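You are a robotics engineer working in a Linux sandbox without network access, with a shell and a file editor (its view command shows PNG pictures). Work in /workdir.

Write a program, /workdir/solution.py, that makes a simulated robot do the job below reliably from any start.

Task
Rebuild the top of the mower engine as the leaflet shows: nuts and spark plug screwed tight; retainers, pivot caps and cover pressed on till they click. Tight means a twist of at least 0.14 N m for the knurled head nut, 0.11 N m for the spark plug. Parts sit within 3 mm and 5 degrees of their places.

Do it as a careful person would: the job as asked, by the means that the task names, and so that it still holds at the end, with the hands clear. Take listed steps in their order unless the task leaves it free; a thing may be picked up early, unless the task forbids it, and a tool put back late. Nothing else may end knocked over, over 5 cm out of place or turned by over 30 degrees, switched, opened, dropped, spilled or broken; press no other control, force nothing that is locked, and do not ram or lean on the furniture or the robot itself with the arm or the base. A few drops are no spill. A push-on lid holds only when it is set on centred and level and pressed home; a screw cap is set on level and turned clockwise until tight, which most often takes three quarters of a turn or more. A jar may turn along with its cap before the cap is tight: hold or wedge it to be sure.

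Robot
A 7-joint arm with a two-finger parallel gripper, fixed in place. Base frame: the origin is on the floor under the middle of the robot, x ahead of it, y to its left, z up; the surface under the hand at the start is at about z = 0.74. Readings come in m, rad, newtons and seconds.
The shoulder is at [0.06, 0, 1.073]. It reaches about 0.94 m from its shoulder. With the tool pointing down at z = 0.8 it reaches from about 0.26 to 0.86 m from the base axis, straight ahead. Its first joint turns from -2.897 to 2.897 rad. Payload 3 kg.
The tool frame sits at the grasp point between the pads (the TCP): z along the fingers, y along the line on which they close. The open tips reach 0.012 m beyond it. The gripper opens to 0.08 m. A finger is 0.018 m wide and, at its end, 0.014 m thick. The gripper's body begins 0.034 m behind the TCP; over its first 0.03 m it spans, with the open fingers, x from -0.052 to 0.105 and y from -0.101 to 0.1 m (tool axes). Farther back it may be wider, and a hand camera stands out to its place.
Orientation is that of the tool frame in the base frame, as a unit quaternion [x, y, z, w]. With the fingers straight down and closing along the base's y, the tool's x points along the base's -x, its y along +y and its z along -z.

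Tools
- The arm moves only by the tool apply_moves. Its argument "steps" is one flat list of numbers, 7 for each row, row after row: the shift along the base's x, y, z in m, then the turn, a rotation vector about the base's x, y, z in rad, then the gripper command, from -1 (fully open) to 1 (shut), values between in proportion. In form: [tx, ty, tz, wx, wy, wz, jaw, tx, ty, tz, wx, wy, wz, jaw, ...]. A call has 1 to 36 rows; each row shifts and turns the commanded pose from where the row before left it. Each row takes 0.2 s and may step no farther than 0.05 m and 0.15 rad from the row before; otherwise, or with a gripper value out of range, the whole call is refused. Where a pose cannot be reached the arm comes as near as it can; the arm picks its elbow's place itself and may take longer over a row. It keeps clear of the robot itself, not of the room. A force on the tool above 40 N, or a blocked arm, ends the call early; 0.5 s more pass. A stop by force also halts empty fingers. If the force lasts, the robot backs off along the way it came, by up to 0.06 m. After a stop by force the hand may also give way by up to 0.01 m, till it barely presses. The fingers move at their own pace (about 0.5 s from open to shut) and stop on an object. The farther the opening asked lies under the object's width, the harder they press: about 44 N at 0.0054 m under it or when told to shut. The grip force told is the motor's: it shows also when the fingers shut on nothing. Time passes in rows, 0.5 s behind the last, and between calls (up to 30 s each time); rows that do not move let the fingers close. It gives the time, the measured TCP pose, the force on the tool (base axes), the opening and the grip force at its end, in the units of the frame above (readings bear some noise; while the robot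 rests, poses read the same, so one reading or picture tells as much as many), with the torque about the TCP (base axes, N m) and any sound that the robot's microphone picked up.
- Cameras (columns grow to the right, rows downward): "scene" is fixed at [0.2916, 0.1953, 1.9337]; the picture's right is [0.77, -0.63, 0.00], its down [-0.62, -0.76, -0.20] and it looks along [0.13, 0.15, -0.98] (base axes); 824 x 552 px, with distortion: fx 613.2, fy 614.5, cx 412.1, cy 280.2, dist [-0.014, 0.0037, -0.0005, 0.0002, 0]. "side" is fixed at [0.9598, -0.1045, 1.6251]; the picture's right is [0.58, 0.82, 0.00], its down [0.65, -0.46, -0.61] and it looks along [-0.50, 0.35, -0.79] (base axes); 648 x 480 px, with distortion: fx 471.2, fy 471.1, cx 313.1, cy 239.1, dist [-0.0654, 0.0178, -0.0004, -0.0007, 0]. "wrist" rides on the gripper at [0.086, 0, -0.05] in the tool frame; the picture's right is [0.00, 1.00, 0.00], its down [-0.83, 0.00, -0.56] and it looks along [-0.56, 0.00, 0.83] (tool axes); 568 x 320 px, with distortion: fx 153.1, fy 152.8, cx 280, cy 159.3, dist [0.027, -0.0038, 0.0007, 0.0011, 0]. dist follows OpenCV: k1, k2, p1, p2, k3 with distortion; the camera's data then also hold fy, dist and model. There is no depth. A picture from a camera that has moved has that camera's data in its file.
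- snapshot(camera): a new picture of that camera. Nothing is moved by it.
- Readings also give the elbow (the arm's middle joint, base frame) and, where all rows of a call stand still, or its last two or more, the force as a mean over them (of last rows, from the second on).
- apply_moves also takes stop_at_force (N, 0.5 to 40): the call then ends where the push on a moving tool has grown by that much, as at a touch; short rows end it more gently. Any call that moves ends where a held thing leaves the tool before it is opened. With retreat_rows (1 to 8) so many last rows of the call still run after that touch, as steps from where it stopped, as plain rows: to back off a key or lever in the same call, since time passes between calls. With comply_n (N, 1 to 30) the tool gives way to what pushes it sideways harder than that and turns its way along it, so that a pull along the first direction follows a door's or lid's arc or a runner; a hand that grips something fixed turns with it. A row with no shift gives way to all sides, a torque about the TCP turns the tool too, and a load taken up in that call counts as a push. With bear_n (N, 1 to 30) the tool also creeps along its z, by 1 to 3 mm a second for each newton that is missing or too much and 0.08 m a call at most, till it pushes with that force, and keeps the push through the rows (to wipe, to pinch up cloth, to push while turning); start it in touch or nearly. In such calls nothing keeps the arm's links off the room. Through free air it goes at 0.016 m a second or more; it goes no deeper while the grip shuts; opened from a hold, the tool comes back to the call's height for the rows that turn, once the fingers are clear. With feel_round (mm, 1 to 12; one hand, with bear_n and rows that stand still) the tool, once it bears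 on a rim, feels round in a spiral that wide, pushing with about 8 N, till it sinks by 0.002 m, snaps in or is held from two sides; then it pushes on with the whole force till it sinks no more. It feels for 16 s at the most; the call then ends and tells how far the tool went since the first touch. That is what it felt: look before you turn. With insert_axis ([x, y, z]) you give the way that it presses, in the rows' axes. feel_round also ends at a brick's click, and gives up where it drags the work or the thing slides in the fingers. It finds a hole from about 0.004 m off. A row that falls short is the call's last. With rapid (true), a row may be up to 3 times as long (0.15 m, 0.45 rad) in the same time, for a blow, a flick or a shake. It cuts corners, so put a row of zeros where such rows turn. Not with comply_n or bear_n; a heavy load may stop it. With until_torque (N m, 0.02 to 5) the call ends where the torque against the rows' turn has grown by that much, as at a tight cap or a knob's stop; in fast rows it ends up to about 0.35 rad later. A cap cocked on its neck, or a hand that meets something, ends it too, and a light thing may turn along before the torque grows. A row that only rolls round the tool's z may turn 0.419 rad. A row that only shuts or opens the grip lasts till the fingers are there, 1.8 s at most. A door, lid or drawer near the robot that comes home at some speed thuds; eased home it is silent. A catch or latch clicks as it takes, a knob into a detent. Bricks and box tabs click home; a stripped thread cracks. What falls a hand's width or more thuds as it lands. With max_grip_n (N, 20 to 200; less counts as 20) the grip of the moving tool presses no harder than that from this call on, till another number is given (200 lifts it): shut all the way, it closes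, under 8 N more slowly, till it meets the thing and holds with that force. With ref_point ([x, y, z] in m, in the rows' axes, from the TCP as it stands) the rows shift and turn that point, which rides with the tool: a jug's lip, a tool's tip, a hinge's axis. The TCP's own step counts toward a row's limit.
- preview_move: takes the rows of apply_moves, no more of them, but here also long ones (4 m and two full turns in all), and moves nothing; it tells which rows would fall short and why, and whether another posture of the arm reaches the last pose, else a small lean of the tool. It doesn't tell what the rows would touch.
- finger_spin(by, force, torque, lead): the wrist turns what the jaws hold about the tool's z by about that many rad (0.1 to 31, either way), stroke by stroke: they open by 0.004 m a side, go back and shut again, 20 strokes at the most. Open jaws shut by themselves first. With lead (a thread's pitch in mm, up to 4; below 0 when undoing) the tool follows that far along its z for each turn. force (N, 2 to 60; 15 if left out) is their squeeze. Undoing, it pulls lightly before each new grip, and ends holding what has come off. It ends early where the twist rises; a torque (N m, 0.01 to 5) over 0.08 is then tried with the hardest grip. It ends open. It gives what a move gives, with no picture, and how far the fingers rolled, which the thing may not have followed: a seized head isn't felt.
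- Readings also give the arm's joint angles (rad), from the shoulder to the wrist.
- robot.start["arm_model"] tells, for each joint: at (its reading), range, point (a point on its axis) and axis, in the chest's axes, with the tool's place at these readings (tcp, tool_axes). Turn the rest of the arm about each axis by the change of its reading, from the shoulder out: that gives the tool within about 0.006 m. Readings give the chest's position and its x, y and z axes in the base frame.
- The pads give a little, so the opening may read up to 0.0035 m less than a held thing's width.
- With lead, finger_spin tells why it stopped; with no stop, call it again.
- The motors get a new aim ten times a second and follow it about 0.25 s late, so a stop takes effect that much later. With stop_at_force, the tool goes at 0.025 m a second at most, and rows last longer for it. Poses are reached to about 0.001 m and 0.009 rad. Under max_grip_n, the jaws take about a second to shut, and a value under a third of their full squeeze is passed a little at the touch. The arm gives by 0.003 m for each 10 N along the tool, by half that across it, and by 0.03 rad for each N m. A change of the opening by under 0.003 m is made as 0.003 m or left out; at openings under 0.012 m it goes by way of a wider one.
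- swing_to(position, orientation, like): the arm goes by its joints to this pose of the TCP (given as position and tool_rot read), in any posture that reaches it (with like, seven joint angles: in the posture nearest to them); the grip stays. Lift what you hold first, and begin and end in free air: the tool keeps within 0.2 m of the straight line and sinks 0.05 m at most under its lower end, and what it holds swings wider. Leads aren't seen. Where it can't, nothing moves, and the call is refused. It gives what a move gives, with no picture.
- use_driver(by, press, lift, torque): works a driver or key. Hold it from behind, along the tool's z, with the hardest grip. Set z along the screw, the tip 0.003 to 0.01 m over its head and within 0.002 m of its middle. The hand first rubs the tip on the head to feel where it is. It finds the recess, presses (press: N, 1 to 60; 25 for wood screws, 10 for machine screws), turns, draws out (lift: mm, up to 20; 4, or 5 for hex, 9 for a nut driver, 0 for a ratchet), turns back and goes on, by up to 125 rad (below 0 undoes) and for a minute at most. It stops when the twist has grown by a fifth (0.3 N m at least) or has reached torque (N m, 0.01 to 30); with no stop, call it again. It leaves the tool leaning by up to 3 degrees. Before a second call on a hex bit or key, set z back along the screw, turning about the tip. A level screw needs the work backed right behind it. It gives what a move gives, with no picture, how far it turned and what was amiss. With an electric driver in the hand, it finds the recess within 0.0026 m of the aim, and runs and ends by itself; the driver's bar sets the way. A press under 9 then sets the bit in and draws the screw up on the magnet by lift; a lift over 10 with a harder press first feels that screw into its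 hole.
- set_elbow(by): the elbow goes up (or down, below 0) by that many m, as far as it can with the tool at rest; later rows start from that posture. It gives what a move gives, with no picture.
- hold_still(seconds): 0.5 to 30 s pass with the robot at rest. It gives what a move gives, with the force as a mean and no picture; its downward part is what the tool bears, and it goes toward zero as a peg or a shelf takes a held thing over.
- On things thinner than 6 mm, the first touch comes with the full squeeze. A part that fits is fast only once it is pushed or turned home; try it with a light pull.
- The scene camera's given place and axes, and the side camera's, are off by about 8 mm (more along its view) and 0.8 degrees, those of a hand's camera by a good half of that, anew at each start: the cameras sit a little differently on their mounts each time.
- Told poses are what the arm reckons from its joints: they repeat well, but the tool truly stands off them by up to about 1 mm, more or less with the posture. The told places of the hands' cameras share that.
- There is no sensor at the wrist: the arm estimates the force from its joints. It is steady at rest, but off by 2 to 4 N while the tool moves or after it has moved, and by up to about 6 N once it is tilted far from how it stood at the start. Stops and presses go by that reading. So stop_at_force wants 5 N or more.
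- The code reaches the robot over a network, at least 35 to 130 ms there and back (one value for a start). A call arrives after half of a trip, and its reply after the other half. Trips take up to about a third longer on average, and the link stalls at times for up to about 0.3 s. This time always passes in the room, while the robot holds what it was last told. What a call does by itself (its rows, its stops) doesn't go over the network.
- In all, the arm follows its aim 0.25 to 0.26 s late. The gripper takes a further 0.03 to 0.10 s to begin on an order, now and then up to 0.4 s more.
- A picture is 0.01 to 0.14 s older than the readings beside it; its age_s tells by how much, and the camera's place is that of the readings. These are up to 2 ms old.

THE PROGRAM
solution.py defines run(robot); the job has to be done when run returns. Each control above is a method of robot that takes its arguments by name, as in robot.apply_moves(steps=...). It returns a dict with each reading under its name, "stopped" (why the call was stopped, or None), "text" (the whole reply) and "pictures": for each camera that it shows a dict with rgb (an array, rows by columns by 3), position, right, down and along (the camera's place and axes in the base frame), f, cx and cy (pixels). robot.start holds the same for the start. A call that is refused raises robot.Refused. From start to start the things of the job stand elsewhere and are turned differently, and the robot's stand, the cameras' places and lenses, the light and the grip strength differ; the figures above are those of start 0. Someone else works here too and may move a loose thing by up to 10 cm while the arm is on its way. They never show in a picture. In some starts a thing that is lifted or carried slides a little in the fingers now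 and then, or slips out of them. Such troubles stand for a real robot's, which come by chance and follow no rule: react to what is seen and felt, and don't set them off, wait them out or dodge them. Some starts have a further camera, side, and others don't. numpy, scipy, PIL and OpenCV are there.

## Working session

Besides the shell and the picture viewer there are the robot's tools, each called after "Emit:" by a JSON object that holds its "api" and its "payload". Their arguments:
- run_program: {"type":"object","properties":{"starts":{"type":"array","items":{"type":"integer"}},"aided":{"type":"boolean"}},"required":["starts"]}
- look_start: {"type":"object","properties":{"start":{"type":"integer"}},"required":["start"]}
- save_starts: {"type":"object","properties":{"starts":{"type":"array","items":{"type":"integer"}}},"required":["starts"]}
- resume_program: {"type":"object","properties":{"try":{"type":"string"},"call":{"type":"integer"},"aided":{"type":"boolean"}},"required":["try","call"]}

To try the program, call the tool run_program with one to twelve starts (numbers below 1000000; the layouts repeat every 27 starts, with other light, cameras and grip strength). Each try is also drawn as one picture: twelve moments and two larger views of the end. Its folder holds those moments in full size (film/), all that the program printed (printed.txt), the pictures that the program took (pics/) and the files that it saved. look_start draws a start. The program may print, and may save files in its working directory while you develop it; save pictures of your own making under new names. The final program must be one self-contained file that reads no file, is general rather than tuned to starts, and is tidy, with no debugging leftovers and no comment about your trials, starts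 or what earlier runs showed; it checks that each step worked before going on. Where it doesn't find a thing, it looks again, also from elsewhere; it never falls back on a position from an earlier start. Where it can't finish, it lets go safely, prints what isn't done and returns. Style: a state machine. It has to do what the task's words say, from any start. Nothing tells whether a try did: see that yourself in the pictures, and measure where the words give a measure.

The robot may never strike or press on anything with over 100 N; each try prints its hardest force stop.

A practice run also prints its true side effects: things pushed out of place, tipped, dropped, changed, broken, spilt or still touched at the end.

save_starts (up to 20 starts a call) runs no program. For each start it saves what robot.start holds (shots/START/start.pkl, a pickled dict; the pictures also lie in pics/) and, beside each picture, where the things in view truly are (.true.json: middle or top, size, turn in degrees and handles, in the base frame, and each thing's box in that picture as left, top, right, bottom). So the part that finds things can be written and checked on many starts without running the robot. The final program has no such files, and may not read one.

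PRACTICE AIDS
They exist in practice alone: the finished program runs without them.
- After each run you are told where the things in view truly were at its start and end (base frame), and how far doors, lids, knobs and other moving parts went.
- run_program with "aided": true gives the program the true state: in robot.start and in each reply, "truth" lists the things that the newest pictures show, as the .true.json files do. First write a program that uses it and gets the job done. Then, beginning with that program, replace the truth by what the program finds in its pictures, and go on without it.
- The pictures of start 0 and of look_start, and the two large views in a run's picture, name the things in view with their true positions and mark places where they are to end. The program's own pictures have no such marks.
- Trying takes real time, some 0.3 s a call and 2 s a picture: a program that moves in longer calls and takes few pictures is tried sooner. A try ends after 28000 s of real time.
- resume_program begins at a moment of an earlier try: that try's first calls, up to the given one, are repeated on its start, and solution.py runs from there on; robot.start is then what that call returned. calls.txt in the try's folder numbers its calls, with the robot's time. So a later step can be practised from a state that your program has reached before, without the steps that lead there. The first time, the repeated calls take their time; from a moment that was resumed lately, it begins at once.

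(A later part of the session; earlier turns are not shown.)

```bash
cd /workdir && cat src/f_find.py src/k_job.py
```

```text
# ------------------------------------------------------------------------------------------------
# Finding things
# ------------------------------------------------------------------------------------------------

def find_deck(view, table):
    """The pose of the block's top face, known by the dark disc of its piston, or None."""
    sheet = Sheet([view], np.r_[view.camera.p[:2], table + DECK * MM], 460, 2.0)
    light = sheet.blend(lambda v: v.tint[..., 2])
    radius = np.linalg.norm(sheet.offsets(45), axis=-1)
    disc = radius < 46
    pattern = np.interp(radius, [17, 20, 31, 35], [-1.0, -0.55, -0.55, 0.0])
    pattern = np.float32((pattern - pattern[disc].mean()) * disc)
    mean, seen = sheet.mean(light, disc)
    spread = np.maximum(sheet.mean(light ** 2, disc)[0] - mean ** 2, 0) + 1e-3
    score = cv2.filter2D(light, -1, pattern) / np.sqrt(spread * np.sum(pattern ** 2) * disc.sum())
    score *= (seen > 0.99) & (sheet.mean(sheet.share("grey", "black"), disc)[0] > 0.8)
    if score.max() < 0.6:
        return None
    middle = sheet.point(*np.unravel_index(score.argmax(), score.shape))
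    poses = [Pose.flat(*middle, yaw * DEG) for yaw in range(0, 360, 3)]
    rows = np.vstack([frame(-60, 60, -49, 69, 0, 12, 10)] + [circle(x, ROD_Y, 0, 3.5, 8, 1) for x in SIDES])
    found = fit([view], deck_drawing, poses[np.argmax(contrast(view, poses, rows))], FLAT_ANY_HEIGHT)
    return found.pose if found.match > 0.5 else None


def aim_at_deck(view, deck):
    """The Fit whose mount makes the room's camera see the deck where it is known to be."""
    view.mount = np.zeros(6)
    poses = [deck.shifted(shift * MM) for shift in lattice(*[np.arange(-45, 46, 1.5)] * 2, (0,), 0)[:, :3]]
    seen = poses[np.argmax(contrast(view, poses, deck_drawing(deck.local(view.camera.p))))]
    view.mount[3:] = np.cross(*unit(view.told.local([seen.p, deck.p])))
    return fit([view], deck_drawing, deck, np.zeros(6), (2, 1.5, 1.5), calibrate=True)


class Table:
    """The table's top within reach: all but stretches without wood that are wider than any part."""

    def __init__(self, views, deck, shoulder):
        self.top = deck(z=-DECK)[2]
        self.sheet = Sheet(views, deck(z=-DECK), 800, 4.0, Thing(BLOCK, deck).solids)
        bare = self.sheet.share("wood", "shade", "pale") < 0.5
        wide = ndimage.distance_transform_edt(bare, self.sheet.step) > 75
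        self.inland = np.minimum(ndimage.distance_transform_edt(~wide, self.sheet.step) - 75,
                                 980 - np.linalg.norm((self.sheet.points - shoulder)[..., :2], axis=-1) / MM)

    def margin(self, points):
        """How far (mm) the points lie inside the table's top."""
        return self.sheet.read(self.inland, points, -1)


def find_leaflet(table, deck):
    """The leaflet on its stand, known by the long edge between its paper and the table, or None."""
    sheet = table.sheet
    allowed = np.all(abs(deck.local(sheet.points) - [0, 175, -DECK]) < [550, 275, 1], -1)
    paper, wood = sheet.share("grey", "black"), sheet.share("wood", "shade", "pale")
    offsets, found = sheet.offsets(250), []
    for yaw in deck.yaw + np.arange(-45, 46, 2) * DEG:
        x, y, _ = np.moveaxis(offsets @ turn(UP, yaw), -1, 0)
        score = (allowed * sheet.mean(paper, (abs(x) < 212) & (abs(y - 16) < 12))[0]
                 * sheet.mean(wood, (abs(x) < 216) & (abs(y + 12) < 8))[0]
                 * (1 + sheet.mean(wood, (abs(abs(x) - 232) < 10) & (abs(y - 6) < 10))[0]) / 2)
        found.append((score.max(), Pose(sheet.point(*np.unravel_index(score.argmax(), score.shape)),
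                                        turn(UP, yaw))))
    score, pose = max(found, key=lambda pair: pair[0])
    return Thing(LEAFLET, fit(sheet.views, leaflet_drawing, pose, FLAT).pose) if score > 0.55 else None


def patches(sheet, kind, table):
    """(score, pose on the table) where a patch of the kind's colour and shape stands out."""
    own, wood = sheet.share(kind.colour), sheet.share("wood", "shade", "pale")
    allowed = table.margin(sheet.points) > 8
    margin = 2 + 0.1 * min(kind.half)
    offsets = sheet.offsets(np.linalg.norm(kind.half) + 3 * margin + 6)
    best, best_yaw = np.zeros_like(own), np.zeros_like(own)
    for yaw in [0] if kind.round else np.arange(0, np.pi, min(12 * DEG, 8 / max(kind.half))):
        local = abs(offsets @ turn(UP, yaw))[..., :2]
        out = np.linalg.norm(local, axis=-1) - kind.half if kind.round else (local - kind.half).max(-1)
        inner, outer = (out < -margin / 2) & (out > -22), (out > margin) & (out < 2 * margin + 4)
        inside, seen = sheet.mean(own, inner)
        score = ((inside - sheet.mean(own, outer)[0]) * (seen > 0.5) * allowed
                 * np.interp(sheet.mean(wood, outer)[0], [0.4, 0.72], [0, 1]))
        best_yaw[score > best] = yaw
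        best = np.maximum(best, score)
    for _ in range(kind.count + 2):
        cell = np.unravel_index(best.argmax(), best.shape)
        if best[cell] > 0.35:
            yield best[cell], Pose.flat(*sheet.point(*cell)[:2], table.top, best_yaw[cell])
        cv2.circle(best, (int(cell[1]), int(cell[0])), int(max(*kind.half, 16) / sheet.step), 0, -1)


def nearest_views(views, point, hiding, count):
    """The closest few views that have the point in sight."""
    clear = [view for view in views
             if view.sample(view.clear_of(hiding), view.pixels(point[None]))[0] > 0.99]
    return sorted(clear, key=lambda view: np.linalg.norm(view.camera.p - point))[:count]


def find_things(views, wanted, known, table, middle, half):
    """Things lying on the table round middle, beside the known ones; wanted has counts by kind."""
    found = []
    for kind, count in wanted.items():
        hiding = solids_of(known + found)
        sheet = Sheet(views, np.r_[middle[:2], table.top + kind.level * MM], half,
                      2.5 if min(kind.half) < 12 else 5.0, hiding)
        rated = []
        for score, patch in patches(sheet, kind, table):
            pose = patch @ kind.rest
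            near = nearest_views(views, patch(z=kind.level), hiding, 3)
            if near and not kind.round:
                best = pinpoint(near, Thing(kind, pose), 16 if kind is PLUG else 6)
                score, pose = score * min(best.match / 0.7, 1), best.pose
            rated.append((score, Thing(kind, pose)))
        rated.sort(key=lambda pair: -pair[0])
        found += [thing for score, thing in rated[:count] if score > 0.4]
    return found


def colour_share(view, thing):
    """How much of what shows inside the thing's outline has the thing's colour."""
    mask = np.zeros_like(view.open)
    view.paint(mask, thing.pose.points(thing.kind.core), 1.0)
    mask *= view.open
    colours = ("grey", "black") if thing.kind is PLUG else (thing.kind.colour,)
    return np.sum(mask * view.coloured(*colours)) / (mask.sum() + 1)


def pinpoint(views, thing, reach=8, ways=None):
    """The best fit of the thing's drawing within reach (mm) of where it is thought to be."""
    kind, ways, fits = thing.kind, ways or thing.kind.ways, []
    small = min(kind.half) < 12
    shifts = lattice(*[np.arange(-reach, reach + 1, 1.0 if kind.round else 2.0)] * 2, (0,), 0)[:, :3]
    slews = np.arange(-reach - 4, reach + 5, 4) * DEG if small and not kind.round else [0]
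    for way in range(ways):
        patch = thing.patch.moved(yaw=2 * np.pi * way / ways)
        slewed = [patch.moved(yaw=slew) @ kind.rest for slew in slews]
        poses = [pose.shifted(shift * MM) for pose in slewed for shift in shifts]
        score = sum(contrast(view, poses, kind.drawing((patch @ kind.rest).local(view.camera.p)), kind.colour)
                    for view in views)
        found = fit(views, kind.drawing, poses[np.argmax(score)], ROUND if kind.round else FLAT,
                    (3, 2, 1.5) if small else (6, 4, 3, 2, 1.5))
        fits.append((found.match + score.max() / len(views) + 0.04 * (way == 0), found))
    return max(fits, key=lambda pair: pair[0])[1]


def pinpoint_rod(view, pose):
    """The fit of a rod that stands loosely in its holder; one picture tells only where its top is."""
    across = unit(np.cross(view.camera.p - pose.p, UP))
    poses = [Pose(pose.p + foot * across * MM, turn(np.cross(UP, top - foot * across), 1 / ROD_LENGTH) @ pose.R)
             for foot in np.arange(-6, 7, 2) for top in lattice(*[np.arange(-12, 12.1, 1.5)] * 2, (0,), 0)[:, :3]]
    eye = pose.local(view.camera.p)
    score = contrast(view, poses, ROD.drawing(eye)) + (contrast(view, poses, rod_top_drawing(eye))
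                                                       - contrast(view, poses, past_rod_drawing(eye))) / 2
    found = fit([view], ROD.drawing, poses[np.argmax(score)], (0.002, 0.002, 0, 0.03, 0.03, 0), (3, 2, 1.5))
    return replace(found, pose=Pose(found.pose(z=ROD_LENGTH), pose.R).moved(z=-ROD_LENGTH))


def thin_lines(view):
    """How much each pixel looks like a thin line of steel, and the rays to the ends of such lines."""
    steel = cv2.GaussianBlur(view.tint @ np.float32([0, 1, -0.6]), (0, 0), 0.7)
    ridge = np.minimum(cv2.morphologyEx(steel, cv2.MORPH_TOPHAT, np.ones((9, 9))) / 0.3, 1) * view.open
    lines = cv2.HoughLinesP(np.uint8(ridge > 0.5), 1, DEG, 18, minLineLength=18, maxLineGap=3)
    return ridge, np.zeros((0, 2, 3)) if lines is None else view.rays(lines).reshape(-1, 2, 3)


def rod_guesses(views, known, table):
    """Yields further rods, the likeliest first, that would account for thin lines in several pictures."""
    views = [view.without(solids_of(thing for thing in known if thing.kind is not HOLDER)) for view in views]
    lines, ends = {view: thin_lines(view) for view in views}, np.zeros((0, 2, 3))
    for a, b in itertools.permutations(views, 2):
        rays, planes = lines[a][1], np.cross(lines[b][1][:, 0], lines[b][1][:, 1])
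        depths = planes @ (b.camera.p - a.camera.p) / (rays @ planes.T + 1e-12)
        pairs = (a.camera.p + rays[:, None] * np.moveaxis(depths, 2, 1)[..., None]).reshape(-1, 2, 3)
        pairs = pairs[(abs(np.linalg.norm(pairs[:, 1] - pairs[:, 0], axis=1) / MM - 100) < 38)
                      & (abs((pairs[..., 2] - table.top) / MM - 75) < 82).all(1)]
        ends = np.vstack([ends, pairs, pairs[:, ::-1]])[:30000]
    if not len(ends):
        return
    points = ends[:, :1] + unit(ends[:, 1:] - ends[:, :1]) * np.linspace(0, ROD_LENGTH, 21)[:, None] * MM
    pixels = {view: view.pixels(points) for view in views}
    score = (sum(view.sample(lines[view][0], pixels[view]).mean(1) for view in views)
             / (sum(view.sample(view.open, pixels[view]).mean(1) for view in views) + 1))
    rods = solids_of(thing for thing in known if thing.kind.proper is ROD)
    score *= np.maximum(*(room(rods, points[:, [k]], np.zeros(1)) for k in (5, 15))) > 8
    score *= table.margin(points[:, 10]) > 0
    while score.max() > 0.42:
        best = points[score.argmax()]
        note("rod guess", score=score.max())
        yield rod_between(*sorted(best[[0, -1]], key=lambda end: end[2]))
        score[np.linalg.norm(points[:, 10] - best[10], axis=1) < 60 * MM] = 0


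def rod_between(low, high):
    """The rod, standing or lying, that has these ends."""
    axis = unit(high - low)
    across = unit(np.cross(UP, axis) + [1e-9, 0, 0])
    return Thing(ROD if axis[2] > 0.75 else LYING_ROD, Pose(low, np.c_[across, np.cross(axis, across), axis]))


def fit_rod(views, rod, freedom):
    """The fit of a rod, which may show lighter or darker than what is behind it."""
    drawings = [partial(whole_rod_drawing, sign=sign, hidden=25 * (rod.kind is ROD)) for sign in (0, 1)]
    poses = [rod.pose.moved(x, 0, z) for x in np.arange(-6, 7, 1.5) for z in np.arange(-21, 22, 1.5)]
    eyes = {view: rod.pose.local(view.camera.p) for view in views}
    score = sum(contrast(view, poses, drawings[0](eye)) - contrast(view, poses, past_rod_drawing(eye)) / 2
                for view, eye in eyes.items())
    return max((fit(views, drawing, poses[np.argmax(score)], freedom, (4, 3, 2, 1.5, 1.5)) for drawing in drawings),
               key=lambda found: found.match)


def recognise(views, thing):
    """(kind, pose) that tell whether the thing stands as it should, or how it has fallen."""
    proper, rated = thing.kind.proper, []
    for kind in [proper] + [kind for kind in FALLEN if kind.proper is proper]:
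        found = pinpoint(views, Thing(kind, thing.patch @ kind.rest), 12, 1 if kind.round else 12)
        note("form", kind.name, tilt=kind.rest.tilt / DEG, match=found.match, seen=found.seen)
        rated.append((found.match + 0.06 * (kind is proper), kind, found.pose))
    return max(rated, key=lambda entry: entry[0])[1:]



# ------------------------------------------------------------------------------------------------
# The job
# ------------------------------------------------------------------------------------------------

class State(Enum):
    LOCATE = auto()     # find the block and calibrate the camera
    SURVEY = auto()     # find the loose parts
    PREPARE = auto()    # move parts that are in the way now or would be out of reach later
    FETCH = auto()      # take the part for the next step
    MOUNT = auto()      # put it in its place
    FASTEN = auto()     # screw it tight
    CHECK = auto()      # look whether it sits as it should
    RECOVER = auto()    # get clear after a step that did not work
    FINISH = auto()     # let go, get clear and tell what is not done
    DONE = auto()


class Job(Raker):
    """The state machine that works through the leaflet's steps."""
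    detours = 0  # DEVONLY

    PATIENCE = 9        # troubles that are borne within one step

    def __init__(self, robot):
        super().__init__(robot)
        self.steps = list(STEPS)
        self.troubles = self.detours = 0
        self.state = State.LOCATE

    def run(self):
        while self.state is not State.DONE:
            checkpoint(self)
            try:
                self.state = getattr(self, "on_" + self.state.name.lower())()
            except (Trouble, ValueError, LookupError) as trouble:
                print(f"Trouble: {trouble}.")
                note("TROUBLE", trouble, "" if isinstance(trouble, Trouble) else __import__("traceback").format_exc()[-900:])
                self.troubles += 1
                self.state = State.RECOVER if self.troubles <= self.PATIENCE else State.FINISH

    def on_locate(self):
        self.locate_block()
        return State.SURVEY

    def on_survey(self):
        self.survey()
        return State.PREPARE

    def on_prepare(self):
        if self.steps[0].kind is GASKET:
            self.make_room_for_gasket()
        elif self.steps[0].kind is HEAD:
            self.return_stand()
            self.kept_free = []
            self.clear_corners()
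        elif self.steps[0].kind is PLUG:
            self.measure_head()
        return State.FETCH

    def on_fetch(self):
        step = self.steps[0]
        parts = [thing for thing in self.loose if thing.kind.proper is step.kind]
        if not parts:
            raise Trouble(f"no {step.kind.name} is in sight")
        if step.kind is GASKET:
            self.take_gasket(parts[0])
            return State.MOUNT
        for part in parts:
            if part.kind is step.kind and self.pick(part, mounting_grasps(step.kind), self.usable(step)):
                return State.MOUNT
        self.detours += 1
        if self.detours > self.PATIENCE:
            raise Trouble(f"there is no way to take the {step.kind.name} to its place")
        if not (parts[0].kind.righted and self.tip_up(parts[0])):
            self.relocate(parts[0])
        return State.FETCH

    def on_mount(self):
        self.mount(self.steps[0])
        return State.FASTEN

    def on_fasten(self):
        self.fasten(self.steps[0])
        return State.CHECK

    def on_check(self):
        step = self.steps[0]
        if not self.inspect(step):
            self.mounted.pop()
            self.fast = False
            raise Trouble(f"the {step.kind.name} is not in its place")
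        if not self.fast:
            return State.FASTEN
        self.steps.pop(0)
        self.troubles, self.detours, self.fast = 0, 0, False
        return State.PREPARE if self.steps else State.FINISH

    def on_recover(self):
        step, self.care = self.steps[0], 6.0
        lost = self.get_clear()
        if self.deck is None:
            return State.LOCATE
        if lost and lost.kind is step.kind and apart(lost.pose.p, self.base(step)(*step.place)) < 10:
            self.mounted.append(Thing(lost.kind, Pose(self.base(step)(*step.place), lost.pose.level().R)))
        elif lost:
            lost.pose = Pose.flat(*lost.patch.p[:2], self.level, lost.patch.yaw) @ lost.kind.rest
            self.loose.append(lost)
            self.search(lost)
        elif self.load:
            again = self.load.kind is step.kind and self.troubles % 3 and self.usable(step)(self.grasp)
            if again or self.load.kind is GASKET:
                return State.MOUNT
            self.set_aside()
        if len(self.mounted) + len(self.steps) > len(STEPS):
            return State.CHECK
        return State.PREPARE if self.knows_all and self.troubles % 3 else State.SURVEY

    def on_finish(self):
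        arm = self.arm
        with suppress(Trouble):
            if self.steps and self.get_clear() is None and self.load and self.load.kind is not GASKET:
                self.put_down(lambda there: True)
        with suppress(Trouble):
            if self.load:
                arm.touch(arm.aim.raised((self.level - arm.aim.p[2]) / MM), 6, 0)
                self.let_go(arm.gap + 12)
            self.rise()
        print("Not done: " + ", ".join(step.kind.name for step in self.steps) + "."
              if self.steps else "The engine's top is rebuilt.")
        return State.DONE

    def make_room_for_gasket(self):
        """Clears what would be in the way of the scoop, and brings the stand within reach."""
        (gasket,), (stand,) = self.all_of(GASKET), self.all_of(STAND)
        self.slants = [slant for slant in SLANTS if self.plan_mount(STEPS[0], scooped(slant), 1.5)]
        way, hold, slant = self.plan_scoop(stand)
        self.kept_free = self.scoop_room(stand, way, hold, slant)
        for thing in [thing for thing in self.loose if thing is not gasket and self.in_the_way(thing.solids)]:
            self.relocate(thing)
        if way:
            if not self.measure_gasket(gasket, stand):
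                raise Trouble("the gasket has been moved")
            way[0] = stand.pose
            self.stand_moves.append((way, hold))
            self.slide_stand(way, hold)
            gasket.pose = stand.pose.moved(y=20)

    def clear_corners(self):
        """Moves the parts that could not be reached any more once the head is on."""
        ahead = [Thing(HEAD, self.deck.raised(HEAD_TOP)), Thing(PLUG, self.deck.moved(0, PLUG_Y, HEAD_TOP - 12))]
        planner = Planner(self.chain, self.level, self.fixed + ahead)
        for thing in [thing for thing in self.loose if thing.kind not in (HEAD, ROD)]:
            if not self.plan_pick(thing, plain_grasps(thing.kind), planner=planner):
                self.relocate(thing)

    def relocate(self, thing, waiting=()):
        """Moves a thing to a place from which it can be mounted, and first what is in its way."""
        note("relocate", thing.kind.name, at=self.deck.local(thing.pose.p))
        if not self.pick(thing, plain_grasps(thing.kind)):
            self.search(thing)
            if not (self.pick_cornered(thing, waiting, 6.0) or self.pick_cornered(thing, waiting, 2.5)
                    or self.rake(thing) and self.pick_cornered(thing, waiting, 6.0)):
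                raise Trouble(f"the {thing.kind.name} cannot be reached")
        if self.care < 6:
            self.rise()
        self.care = 6.0
        self.set_aside()

    def pick_cornered(self, thing, waiting, care):
        """Picks a thing up by any hold, after moving the loose things that keep the hand from it."""
        choice, self.care = plain_grasps(thing.kind), care
        if self.pick(thing, choice + self.planner.makeshift_grasps(thing)):
            return True
        others = [other for other in self.loose if other.kind is not ROD and other not in (thing, *waiting)]
        planner = Planner(self.chain, self.level, [one for one in self.things if one not in others], care)
        choice += planner.makeshift_grasps(thing)
        plan, self.care = self.plan_pick(thing, choice, planner=planner), 6.0
        if plan is None:
            return False
        grasp, spot = plan
        kept_free = self.kept_free
        self.kept_free = kept_free + self.sweep(between(spot.pose, thing.pose @ grasp.tool, 12, 0.1), grasp.opening)
        for other in [other for other in others if self.in_the_way(other.solids)]:
            self.relocate(other, (thing, *waiting))
        self.kept_free, self.care = kept_free, care
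        return self.pick(thing, choice)

    def set_aside(self):
        """Puts the load down at a place from which it can be mounted."""
        kind = self.load.kind
        step = next(step for step in self.steps if step.kind is kind.proper)
        holds = tipping_grasps(kind) if kind.righted else list(filter(self.usable(step), mounting_grasps(kind)))
        self.put_down(lambda there: not holds or self.plan_pick(there, holds))


def run(robot):
    Job(robot).run()
```

```bash
cd /workdir && cat src/c_view.py src/e_parts.py; cat tmp/s1.py; cat dev/lib.py | head -80
```

```text
# ------------------------------------------------------------------------------------------------
# Pictures
# ------------------------------------------------------------------------------------------------

class View:
    """One picture with its lens and place. mount is the camera's offset from its told place."""

    def __init__(self, picture, mount=None, hand=None, gap=80.0):
        self.rgb = np.asarray(picture["rgb"], np.float32)
        self.height, self.width = self.rgb.shape[:2]
        self.focal = np.array([picture["f"], picture.get("fy", picture["f"])])
        self.centre = np.array([picture["cx"], picture["cy"]])
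        self.lens = np.array(picture.get("dist", np.zeros(5)), float)
        axes = np.transpose([picture[k] for k in ("right", "down", "along")])
        self.told = Pose(picture["position"], Rotation.from_matrix(axes).as_matrix())
        self.mount = np.zeros(6) if mount is None else mount
        self.hand, self.gap = hand, gap
        self.widest = 1.08 * np.linalg.norm([self.width, self.height] / self.focal) / 2
        self.cache = {}

    @property
    def camera(self):
        return self.told @ Pose(self.mount[:3], turn(self.mount[3:], 1))

    def pixels(self, points, camera=None):
        """Where the points show; those outside the lens's field go far off the picture."""
        d = (camera or self.camera).local(points)
        xy = d[..., :2] / np.maximum(d[..., 2:], 1e-3)
        r = np.sum(xy * xy, -1, keepdims=True)
        outside = r > self.widest ** 2
        r = np.minimum(r, self.widest ** 2)
        k1, k2, p1, p2, k3 = self.lens
        bent = (xy * (1 + r * (k1 + r * (k2 + r * k3)) + 2 * xy[..., :1] * p2 + 2 * xy[..., 1:] * p1)
                + r * [p2, p1])
        straight = xy / np.maximum(1, abs(xy).max(-1, keepdims=True) / 20)
        return np.where(outside, straight, bent) * self.focal + self.centre

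    def rays(self, pixels):
        matrix = np.array([[self.focal[0], 0, self.centre[0]], [0, self.focal[1], self.centre[1]],
                           [0, 0, 1]])
        xy = cv2.undistortPoints(np.asarray(pixels, float).reshape(-1, 1, 2), matrix, self.lens)
        return unit(np.c_[xy[:, 0], np.ones(len(xy))] @ self.camera.R.T)

    def on_plane(self, pixels, z):
        rays, eye = self.rays(pixels), self.camera.p
        return eye + rays * ((z - eye[2]) / np.minimum(rays[:, 2:], -1e-3))

    def sample(self, image, pixels, border=0.0):
        at = np.asarray(pixels, np.float32)
        flat = at.reshape(-1, at.shape[-2] if at.ndim > 2 else 1, 2)
        got = cv2.remap(image, flat, None, cv2.INTER_LINEAR, borderValue=(border,) * 4)
        return got.reshape(at.shape[:-1] + image.shape[2:])

    def paint(self, mask, points, value=0.0, grow=0):
        """Fills the outline of a convex set of points."""
        a, b = np.triu_indices(len(points), 1)
        share = np.linspace(0, 1, 9)[:, None, None]
        points = (points[a] * share + points[b] * (1 - share)).reshape(-1, 3)
        points = points[self.camera.local(points)[:, 2] > 5]
        if len(points) > 2:
            hull = cv2.convexHull(np.int32(self.pixels(points) * 16))
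            cv2.fillConvexPoly(mask, hull, value, shift=4)
            if grow:
                cv2.polylines(mask, [hull], True, value, 2 * grow, shift=4)

    @property
    def open(self):
        """1 where the picture shows the room, 0 at its border and on the robot's own fingers."""
        if "open" not in self.cache:
            mask = np.zeros((self.height, self.width), np.float32)
            mask[3:-3, 3:-3] = 1
            if self.hand is not None:
                for side, piece in itertools.product((-1, 1), FINGER_OUTLINE):
                    corners = (piece + [0, self.gap / 2, 0]) * [1, side, 1]
                    self.paint(mask, self.hand.points(corners), grow=1)
                mask[int(self.pixels(self.hand(24, 0, -34))[1]) - 6:] = 0
            self.cache["open"] = mask
        return self.cache["open"]

    @property
    def tint(self):
        """Redness, blueness and lightness as logarithms, zero for the table's wood."""
        if "tint" not in self.cache:
            r, g, b = np.moveaxis(np.log(self.rgb + 6), 2, 0)
            tint = np.dstack([r - g, b - g, (r + g) / 2])
            wood = (tint[..., 0] > 0.12) & (tint[..., 0] < 0.35) & (tint[..., 1] < -0.33)
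            base = np.median(tint[wood], axis=0) if wood.mean() > 0.02 else (0.22, -0.43, 5.1)
            self.cache["tint"] = (tint - base).astype(np.float32)
        return self.cache["tint"]

    def coloured(self, *names):
        """1 where the nearest of the COLOURS is one of these."""
        if "colour" not in self.cache:
            self.cache["colour"] = np.argmin([np.sum(((self.tint - tint) * [1, 1, 0.3]) ** 2, -1)
                                              for tint in COLOURS.values()], 0)
        return np.float32([name in names for name in COLOURS])[self.cache["colour"]]

    def clear_of(self, solids):
        """Like open, but also 0 where one of the solids stands in the way."""
        mask = self.open.copy()
        for solid in solids:
            self.paint(mask, solid.corners(), grow=1)
        return mask

    def without(self, solids):
        """The same picture, with what these solids cover left out."""
        view = copy(self)
        view.cache = dict(self.cache, open=self.clear_of(solids))
        return view


COLOURS = {"wood": (0, 0, 0), "shade": (0.02, -0.02, -0.6), "pale": (-0.04, 0.16, 0.05),
           "grey": (-0.2, 0.36, 0), "black": (-0.16, 0.35, -1.2), "blue": (-0.32, 0.72, -1.1),
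           "brass": (0.08, -0.5, -0.3), "copper": (0.36, -0.2, -0.35), "red": (0.5, 0.06, -0.45)}


FINGER_OUTLINE = [box_points((-9.5, 0, -7), (9.5, 14.5, 12.5)),
                  np.vstack([box_points((-10, 7, -7), (10, 15, -6)),
                             box_points((-11, 12, -36), (11, 28, -34))])]


class Sheet:
    """A square grid of points on a level plane, on which pictures are laid out from above."""

    def __init__(self, views, middle, half, step, hiding=()):
        self.views, self.middle, self.step = views, np.array(middle, float), step
        self.size = 2 * int(half / step) + 1
        self.points = self.point(*np.indices((self.size, self.size)))
        self.layers = []
        for view in views:
            pixels = view.pixels(self.points)
            distance = np.linalg.norm(self.points - view.camera.p, axis=-1)
            steep = (view.camera.p[2] - self.middle[2]) / distance
            weight = view.sample(view.clear_of(hiding), pixels) * (steep > 0.4) / distance ** 3
            self.layers.append((view, pixels, np.float32(weight)))
        self.weight = sum(weight for _, _, weight in self.layers)
        self.seen = np.float32(self.weight > 0)

    def point(self, i, j):
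        offset = np.stack(np.broadcast_arrays(i - self.size // 2, j - self.size // 2, 0), -1)
        return self.middle + offset * self.step * MM

    def read(self, image, points, beyond):
        """The values that an image on the grid has at these points."""
        cells = (np.asarray(points) - self.middle)[..., :2] / MM / self.step + self.size // 2
        return ndimage.map_coordinates(image, np.moveaxis(cells, -1, 0), order=1, cval=beyond)

    def blend(self, image_of):
        return sum(view.sample(image_of(view), pixels) * weight
                   for view, pixels, weight in self.layers) / (self.weight + 1e-9)

    def share(self, *colours):
        return self.blend(lambda view: view.coloured(*colours))

    def mean(self, image, stencil):
        """The mean of the image under the stencil at each cell, and how much of it is in sight."""
        stencil = np.float32(stencil) / np.sum(stencil)
        seen = cv2.filter2D(self.seen, -1, stencil, borderType=cv2.BORDER_CONSTANT)
        return cv2.filter2D(image, -1, stencil, borderType=cv2.BORDER_CONSTANT) / (seen + 1e-3), seen

    def offsets(self, reach):
        """Offsets (mm) of the cells of a stencil from its middle."""
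        cells = np.arange(-int(reach / self.step) - 1, int(reach / self.step) + 2) * self.step
        return np.stack(np.meshgrid(cells, cells, [0.0], indexing="ij"), -1)[:, :, 0]


# ------------------------------------------------------------------------------------------------
# The engine and its parts. Round parts have their origin at the foot of their axis; the block,
# the gasket and the head have it on their top face.
# ------------------------------------------------------------------------------------------------

TABLE_GUESS = 0.74
DECK = 160.0        # the block's top face over the table
STUDS = [(-48, 33), (48, 33), (48, -33), (-48, -33)]
SIDES = (16, -16)   # x of the two valves, rocker posts and push rods
POST_Y, ROD_Y, PLUG_Y = 27, 54, -34
ROD_LENGTH = 126
ROD_SLOTS = (0, 55)     # x of the holder's two holes for the rods
HOLDER_TOP = 24
ROD_END = ((3, ROD_LENGTH - 3), (2.1, ROD_LENGTH - 0.9), (0.8, ROD_LENGTH))


def deck_drawing(eye):
    return np.vstack([frame(-60, 60, -49, 69, 0, 12, 10), circle(0, 0, 0, 18.5, 20, 1)]
                     + [circle(x, ROD_Y, 0, 3.5, 8, 1) for x in SIDES]
                     + [flanks(x, y, 3.7, 8, 40, eye, 4) for x, y in STUDS])


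def gasket_drawing(eye):
    holes = np.vstack([circle(0, 0, 0, 33, 24, 0)] + [circle(x, y, 0, 4.4, 8, 0) for x, y in STUDS]
                      + [circle(x, ROD_Y, 0, 4.2, 6, 0) for x in SIDES])
    holes[:, 3:6] *= -1
    rows = np.vstack([rounded(-60, 60, -49, 69, 0, 12, 10), holes])
    rows[np.sum(rows[:, 3:6] * (eye - rows[:, :3]), 1) > 0, 2] = -1.5
    return rows


def stand_drawing(eye):
    return np.vstack([frame(30, 40, -40, 60, -1.5, 2, 12, -1), frame(-40, -30, -40, 60, -1.5, 2, 12, -1),
                      line((-28, 2, -8.5), (28, 2, -8.5), (0, -1, 0), 8, -1),
                      line((-28, 18, -8.5), (28, 18, -8.5), (0, 1, 0), 8, -1)])


def head_drawing(eye):
    return np.vstack([frame(-60, 60, -49, 67, 0, 12, 8), circle(0, PLUG_Y, 0, 7.2, 14, 1),
                      frame(-29.5, 29.5, -13.5, 67.5, 10, 3, 6)]
                     + [circle(x, y, 0, 4.35, 8, 1) for x, y in STUDS])


def head_holes_drawing(eye):
    return np.vstack([circle(0, PLUG_Y, 0, 7.2, 20, 1)] + [circle(x, ROD_Y, 0, 3.7, 16, 1) for x in SIDES])


def silhouette(*bodies, spacing=3.0, marks=()):
    return lambda eye: np.vstack([outline(bodies, eye, spacing), *marks])


rod_top_drawing = silhouette(turned((3, ROD_LENGTH - 20), *ROD_END), spacing=2)


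def past_rod_drawing(eye):
    """Edges that would show if the rod went on beyond its top."""
    return flanks(0, 0, 3, ROD_LENGTH + 2, ROD_LENGTH + 10, eye, 4)


def rod_tip_drawing(eye):
    arc = np.linspace(0, 1.4, 5)
    rows = outline([turned((3, 70), *zip(3 * np.cos(arc), 3 - 3 * np.sin(arc)))], eye, 0.7)
    return rows[(rows[:, 2] < 3.5) | (rows[:, 2] < 40) & (np.arange(len(rows)) % 6 == 0)]


def whole_rod_drawing(eye, sign=0, hidden=0):
    """With more weight on the ends; hidden is the length that is left out at the foot."""
    rows = outline([turned(*ROD_END, *[(radius, ROD_LENGTH - z) for radius, z in ROD_END])], eye, 0.7, sign)
    ends = abs(rows[:, 2] - ROD_LENGTH / 2) > ROD_LENGTH / 2 - 3
    return rows[(ends | (np.arange(len(rows)) % 6 == 0)) & (rows[:, 2] > hidden - 1)]


def nut_drawing(eye):
    holes = [circle(0, 0, z, 4.2, 12, 1) for z, side in ((17.3, 1), (0.3, -1)) if side * unit(eye - z * UP)[2] > 0.2]
    return np.vstack([outline([turned((10, 0), (10, 2.6)), turned((8.8, 2.6), (8.8, 17))], eye, 3), *holes])


def holder_drawing(eye):
    return np.vstack([frame(-80, 80, -30, 30, HOLDER_TOP, 2, 8), circle(-55, 0, HOLDER_TOP, 7, 16, 1)])


def leaflet_drawing(eye):
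    return np.vstack([line((-210, 0, 3), (210, 0, 3), (0, -1, 0), 30, 0)]
                     + [line((x, 10, 17), (x, 75, 130), (np.sign(x), 0, 0), 10, 0) for x in (-216, 216)])


def upright(radius, bottom, top, x=0, y=0):
    return (x, y, bottom), (x, y, top), radius


def box(x0, x1, y0, y1, z0, z1, corner=0):
    return (x0 + corner, y0 + corner, z0), (x1 - corner, y1 - corner, z1), corner


def at(x=0.0, y=0.0, z=0.0, R=np.eye(3)):
    return Pose(np.array([x, y, z]) * MM, R)


@dataclass(eq=False)
class Kind:
    name: str
    count: int
    drawing: object
    boxes: list             # (low corner, high corner, swelling) of the solids that cover it
    colour: str = ""        # its patch of colour as it lies on the table: half sizes and height
    half: tuple = ()
    level: float = 8.0
    rest: Pose = field(default_factory=at)      # its frame in that of the patch, on the table
    ways: int = 1           # in how many ways round the patch can be read
    righted: "Kind" = None  # if it has fallen over: what it is once it is tipped up by a quarter turn

    @property
    def round(self):
        return len(self.half) == 1

    @property
    def proper(self):
        return self.righted.proper if self.righted else self

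    @property
    def core(self):
        """Points round its largest solid, a little inside it."""
        low, high, radius = max(self.boxes, key=lambda b: np.prod(np.subtract(b[1], b[0]) + [2 * b[2], 2 * b[2], 0]))
        return np.vstack([ring(*corner, max(radius - 1.5, 0), 8) for corner in box_points(low, high)])


BLOCK = Kind("block", 1, deck_drawing,
             [box(-122, 122, -83.5, 107.5, -160, -142), box(-46, 41, -80, 104, -142, -137),
              box(-46, 41, -63, 87, -142, -105), box(-80, 87, -59, 83, -142, -58, 8),
              box(66, 76, -65, 89, -142, -55), box(-88, 94, -16, 40, -128, -72),
              box(-115, 130, -1, 25, -113, -87), box(-62, 62, -52, 72, -58, 0, 10)]
             + [upright(4, 0, 44, x, y) for x, y in STUDS])
LEAFLET = Kind("leaflet", 1, leaflet_drawing,
               [box(-218, 218, 15.2 * k - 3, 190, 26.6 * k, 26.6 * k + 27) for k in range(10)])
HEAD = Kind("head", 1, head_drawing,
            [box(-60, 60, -49, 69, -34, 0, 10), box(-29.5, 29.5, -13.5, 67.5, 0, 10)]
            + [upright(r, z0, z1, x, y) for x in SIDES
               for y, r, z0, z1 in ((POST_Y, 6.4, 0, 30), (POST_Y, 3.75, 30, 46), (0, 4.5, 0, 29))],
            "grey", (60, 59), 34, at(0, -9, 34), 4)
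GASKET = Kind("gasket", 1, gasket_drawing, [box(-60, 60, -49, 69, -1.5, 0, 10)],
              "copper", (60, 59), 15, at(0, -10, 15.3), 4)
STAND = Kind("gasket's stand", 1, stand_drawing, [box(-50, 60, -42, 62, -15.3, -1.5)])
COVER = Kind("cover", 1, silhouette(slab(-33.2, 33.2, -44.4, 44.4, 0, 55, 2), turned((9, 55), (9, 69)), spacing=5),
             [box(-33.2, 33.2, -44.4, 44.4, 0, 55), upright(9, 55, 69)], "black", (33, 44), 45, ways=4)
HOLDER = Kind("rod holder", 1, holder_drawing, [box(-80, 80, -30, 30, 0, HOLDER_TOP)],
              "pale", (80, 30), HOLDER_TOP, ways=2)
ROD = Kind("push rod", 2, silhouette(turned((3, 25), *ROD_END), spacing=2), [upright(3, 0, ROD_LENGTH)])
ROCKER_BODY = np.vstack([box_points((-x, -y, 0), (x, y, z)) for x, y, z in (
    (8, 10, 9), (7.7, 20, 7), (7.4, 29.4, 4.2), (6.2, 32, 3.4), (3.6, 33, 3))])
ROCKER = Kind("rocker", 2, silhouette(ROCKER_BODY, spacing=4),
              [box(-8, 8, -33, 33, 0, 10)], "black", (8, 33))
PLUG = Kind("spark plug", 1,
            silhouette(turned((6.5, 0), (6.5, 12)), turned((9, 12), (9, 17)), turned((10.8, 17), (10.8, 32)),
                       turned((6.7, 32), (5.7, 62)), turned((3, 62), (3, 70))),
            [upright(6.5, 0, 12), upright(11.5, 12, 32), upright(6.7, 32, 70)],
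            "grey", (8, 33), 10, at(0, 35, 10, turn([1, 0, 0], 90 * DEG)), 2)
NUT = Kind("nut", 4, nut_drawing, [upright(10, 0, 18)], "brass", (9.5,))
SPRING = Kind("spring", 2, silhouette(turned((8.6, 0), (9.6, 1), (9.6, 19), (8.6, 20))),
              [upright(10, 0, 20)], "blue", (10,))
RETAINER = Kind("retainer", 2, silhouette(turned((9.8, 0), (10.1, 8)), marks=[circle(0, 0, 8, 3, 10, 1)]),
                [upright(10, 0, 8)], "grey", (10.5,))
CAP = Kind("pivot cap", 2, silhouette(turned((5.8, 0), (5.8, 6.2)),
                                      turned((7.2, 6.2), (7.2, 14), (6.5, 14.8)), spacing=2.5),
           [upright(7.3, 0, 15.5)], "red", (7.3,))
LOOSE = (HEAD, GASKET, COVER, ROCKER, PLUG, NUT, SPRING, CAP, RETAINER)


def lying(kind, half, height, middle, tilt=90, yaw=0):
    """The kind on its side, with its top toward the patch's -y."""
    R = turn([1, 0, 0], tilt * DEG) @ turn(UP, yaw * DEG)
    return replace(kind, half=half, rest=at(z=height, R=R) @ at(z=-middle), ways=1, righted=kind)


def upside_down(kind, height):
    """The lying kind, tipped over once more."""
    R = turn([1, 0, 0], 180 * DEG) @ turn(UP, 90 * DEG * (not kind.proper.round))
    return replace(kind, half=kind.proper.half[::-1], rest=at(z=height, R=R), righted=kind)


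LYING_NUT = lying(NUT, (9, 9), 9.4, 9, 94)
LYING_CAP = lying(CAP, (7, 7.5), 7.2, 8.5)
LYING_ROCKER = lying(ROCKER, (33, 5), 8, 5, yaw=90)
LYING_COVERS = (lying(COVER, (33.2, 28), 44.4, 27.5), lying(COVER, (44.4, 28), 33.2, 27.5, yaw=90))
UPTURNED_COVERS = (replace(lying(COVER, (33.2, 44), 41.5, 27.5, 180), righted=LYING_COVERS[0]),
                   replace(lying(COVER, (33.2, 50), 40.8, 27.5, 159.5), righted=LYING_COVERS[0]),
                   replace(lying(COVER, (44.4, 42), 39.2, 27.5, 151.7, 90), righted=LYING_COVERS[1]))
FALLEN = (LYING_NUT, LYING_CAP, LYING_ROCKER, lying(SPRING, (9.6, 10), 9.6, 10), *LYING_COVERS, *UPTURNED_COVERS,
          upside_down(LYING_NUT, 17.3), upside_down(LYING_CAP, 14.8), upside_down(LYING_ROCKER, 9))
LYING_ROD = replace(lying(ROD, (3, 63), 3, 63), drawing=whole_rod_drawing, colour="black")


@dataclass(eq=False)
class Thing:
    kind: Kind
    pose: Pose

    @property
    def solids(self):
        return [Solid(self.pose, *shape) for shape in self.kind.boxes]

    @property
    def patch(self):
        return self.pose @ self.kind.rest.inverse()


def solids_of(things):
    return [solid for thing in things for solid in thing.solids]


import sys; sys.path.insert(0,'/workdir/dev')
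from lib import *
ims=[]
for run,call,a,b,P in (('065_start124',1428,151,165,(0.692,0.089)),('065_start116',1171,80,94,(0.681,0.214)),('065_start109',1246,100,114,(0.563,0.418))):
    job=loadjob(run,call); V=shots(run)[a:b+1]; V=[v for v in V if 'survey' in v.tag]; print(run,len(V))
    p=np.r_[P,job.level+.005]; hiding=solids_of(job.fixed+job.mounted)
    print([(t.kind.name,round(apart(t.pose.p,p))) for t in job.things if apart(t.pose.p,p)<200], job.table.margin(p[None]))
    for h in (hiding,()):
        s=Sheet(V,p,150,1.0,h); im=u8(np.dstack([s.blend(lambda v:v.rgb[...,k]) for k in range(3)])); ims.append(im)
    ims.append(u8(np.dstack([s.share('black'),s.share('wood','shade','pale'),s.share('grey')])*255))
    s=Sheet(V,p,150,2.5,hiding); print([(round(float(sc),2),round(apart(q.p,p))) for sc,q in patches(s,ROCKER,job.table)])
grid(ims,3)
import glob,os,sys,pickle
sys.path.insert(0,'/workdir/dev')
_src=''.join(open(f).read() for f in sorted(glob.glob('/workdir/src/*.py')))
open('/workdir/tmp/_all.py','w').write(_src)
exec(compile(_src,'/workdir/tmp/_all.py','exec'))
from u import load,truth,grid
def handof(r): return Pose(r['position'],Rotation.from_quat(r['tool_rot']).as_matrix())
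def u8(a): return np.clip(a,0,255).astype(np.uint8)
def label(im,t,xy=(4,16),c=(255,255,0),s=.55): cv2.putText(im,str(t),tuple(int(v) for v in xy),0,s,c,1,cv2.LINE_AA); return im
from rec import views as rawviews
def getviews(run,tag=None,mount=None):
    return [View(p,mount,handof(r),r['finger_gap']*1000) for t,r,p in rawviews(run) if tag is None or t==tag]
def overlay(v,drawing,pose,half=90,size=400,c=(0,0,0)):
    cw=pose(*c); eye=v.camera.p; d=np.linalg.norm(cw-eye); az=(cw-eye)/d; ax=unit(v.camera.R[:,0]-az*(az@v.camera.R[:,0])); ay=np.cross(az,ax)
    a=(np.arange(size)-(size-1)/2)*2*half*MM/size; U,W=np.meshgrid(a,a)
    im=u8(cv2.remap(v.rgb,v.pixels(cw+U[...,None]*ax+W[...,None]*ay).astype(np.float32),None,cv2.INTER_CUBIC))
    if drawing:
        X=pose.points(drawing(pose.local(eye))[:,:3])-eye
        for q in np.stack([X@ax,X@ay],1)/(X@az)[:,None]*d*size/2/(half*MM)+(size-1)/2: cv2.circle(im,tuple(int(t*16) for t in q),14,(0,255,0),-1,cv2.LINE_AA,4)
    return im
SURVEY={}
for _d in sorted(glob.glob('/workdir/runs/03[789]_*')+glob.glob('/workdir/runs/040_*')):
    _s=int(_d.split('start')[1])
    if _s not in (30,40,41): SURVEY[_s%27]=os.path.basename(_d)
def alltruth(L):
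    T={}
    for s in (L,L+27):
        if os.path.exists(f'/workdir/shots/{s}'):
            for t in truth(s): T[(t['name'],tuple(np.round(t['centre'],2)))]=t
    return list(T.values())
def calib(L):
    p,R,m=pickle.load(open('/workdir/tmp/cal.pkl','rb'))[L]; return Pose(p,R),m
def survey(L,tags=('survey','over')):
    deck,m=calib(L); return deck,[v for t in tags for v in getviews(SURVEY[L],t,m)]
def plane(deck,x0,x1,y0,y1,z,step):
    X,Y=np.meshgrid(np.arange(x0,x1,step),np.arange(y1,y0,-step)); return deck.points(np.stack([X,Y,X*0+z],-1))
def things(L):
    K={k.name:k for k in (BLOCK,LEAFLET,HOLDER)+LOOSE}
    return [Thing(K[n],Pose(p,R)) for n,p,R in pickle.load(open(f'/workdir/tmp/things{L}.pkl','rb'))]
import devkit
devkit.G=globals(); note=devkit.note; checkpoint=lambda job:None
KINDS={k.name:k for k in list(globals().values()) if isinstance(k,Kind) and not k.righted}
def rundir(run): return sorted(glob.glob(f'/workdir/runs/{run}*'))[-1]
def loadjob(run,call):
    f=sorted(glob.glob(rundir(run)+'/ck/%04d_*'%call))[0]; return pickle.load(open(f,'rb'))
def shots(run):
    out=[]
    for t,r,p in rawviews(run):
        c=r['ctx']; v=View(p,c and c['mount'],handof(r),r['finger_gap']*1000); v.tag=t; v.call=r['call']; v.truth=r['truth']
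        v.step=v.load=None
        if c:
            v.deck=c['deck'] and Pose(*c['deck']); v.load=c['load'] and Thing(KINDS[c['load'][0]],Pose(*c['load'][1:])); v.step=STEPS[-c['step']] if c['step'] else None
            v.things=[Thing(KINDS[n],Pose(a,b)) for n,a,b,m in c['things']]; v.mounted=[t for t,e in zip(v.things,c['things']) if e[3]]
        out.append(v)
    return out
def full(v,drawing=None,pose=None,k=2.5):
    im=cv2.resize(u8(v.rgb),None,fx=k,fy=k,interpolation=cv2.INTER_CUBIC)
    if drawing:
        for q in v.pixels(pose.points(drawing(pose.local(v.camera.p))[:,:3])): cv2.circle(im,tuple(int(t*16) for t in (q+.5)*k-.5),20,(0,255,0),-1,cv2.LINE_AA,4)
    return im
```

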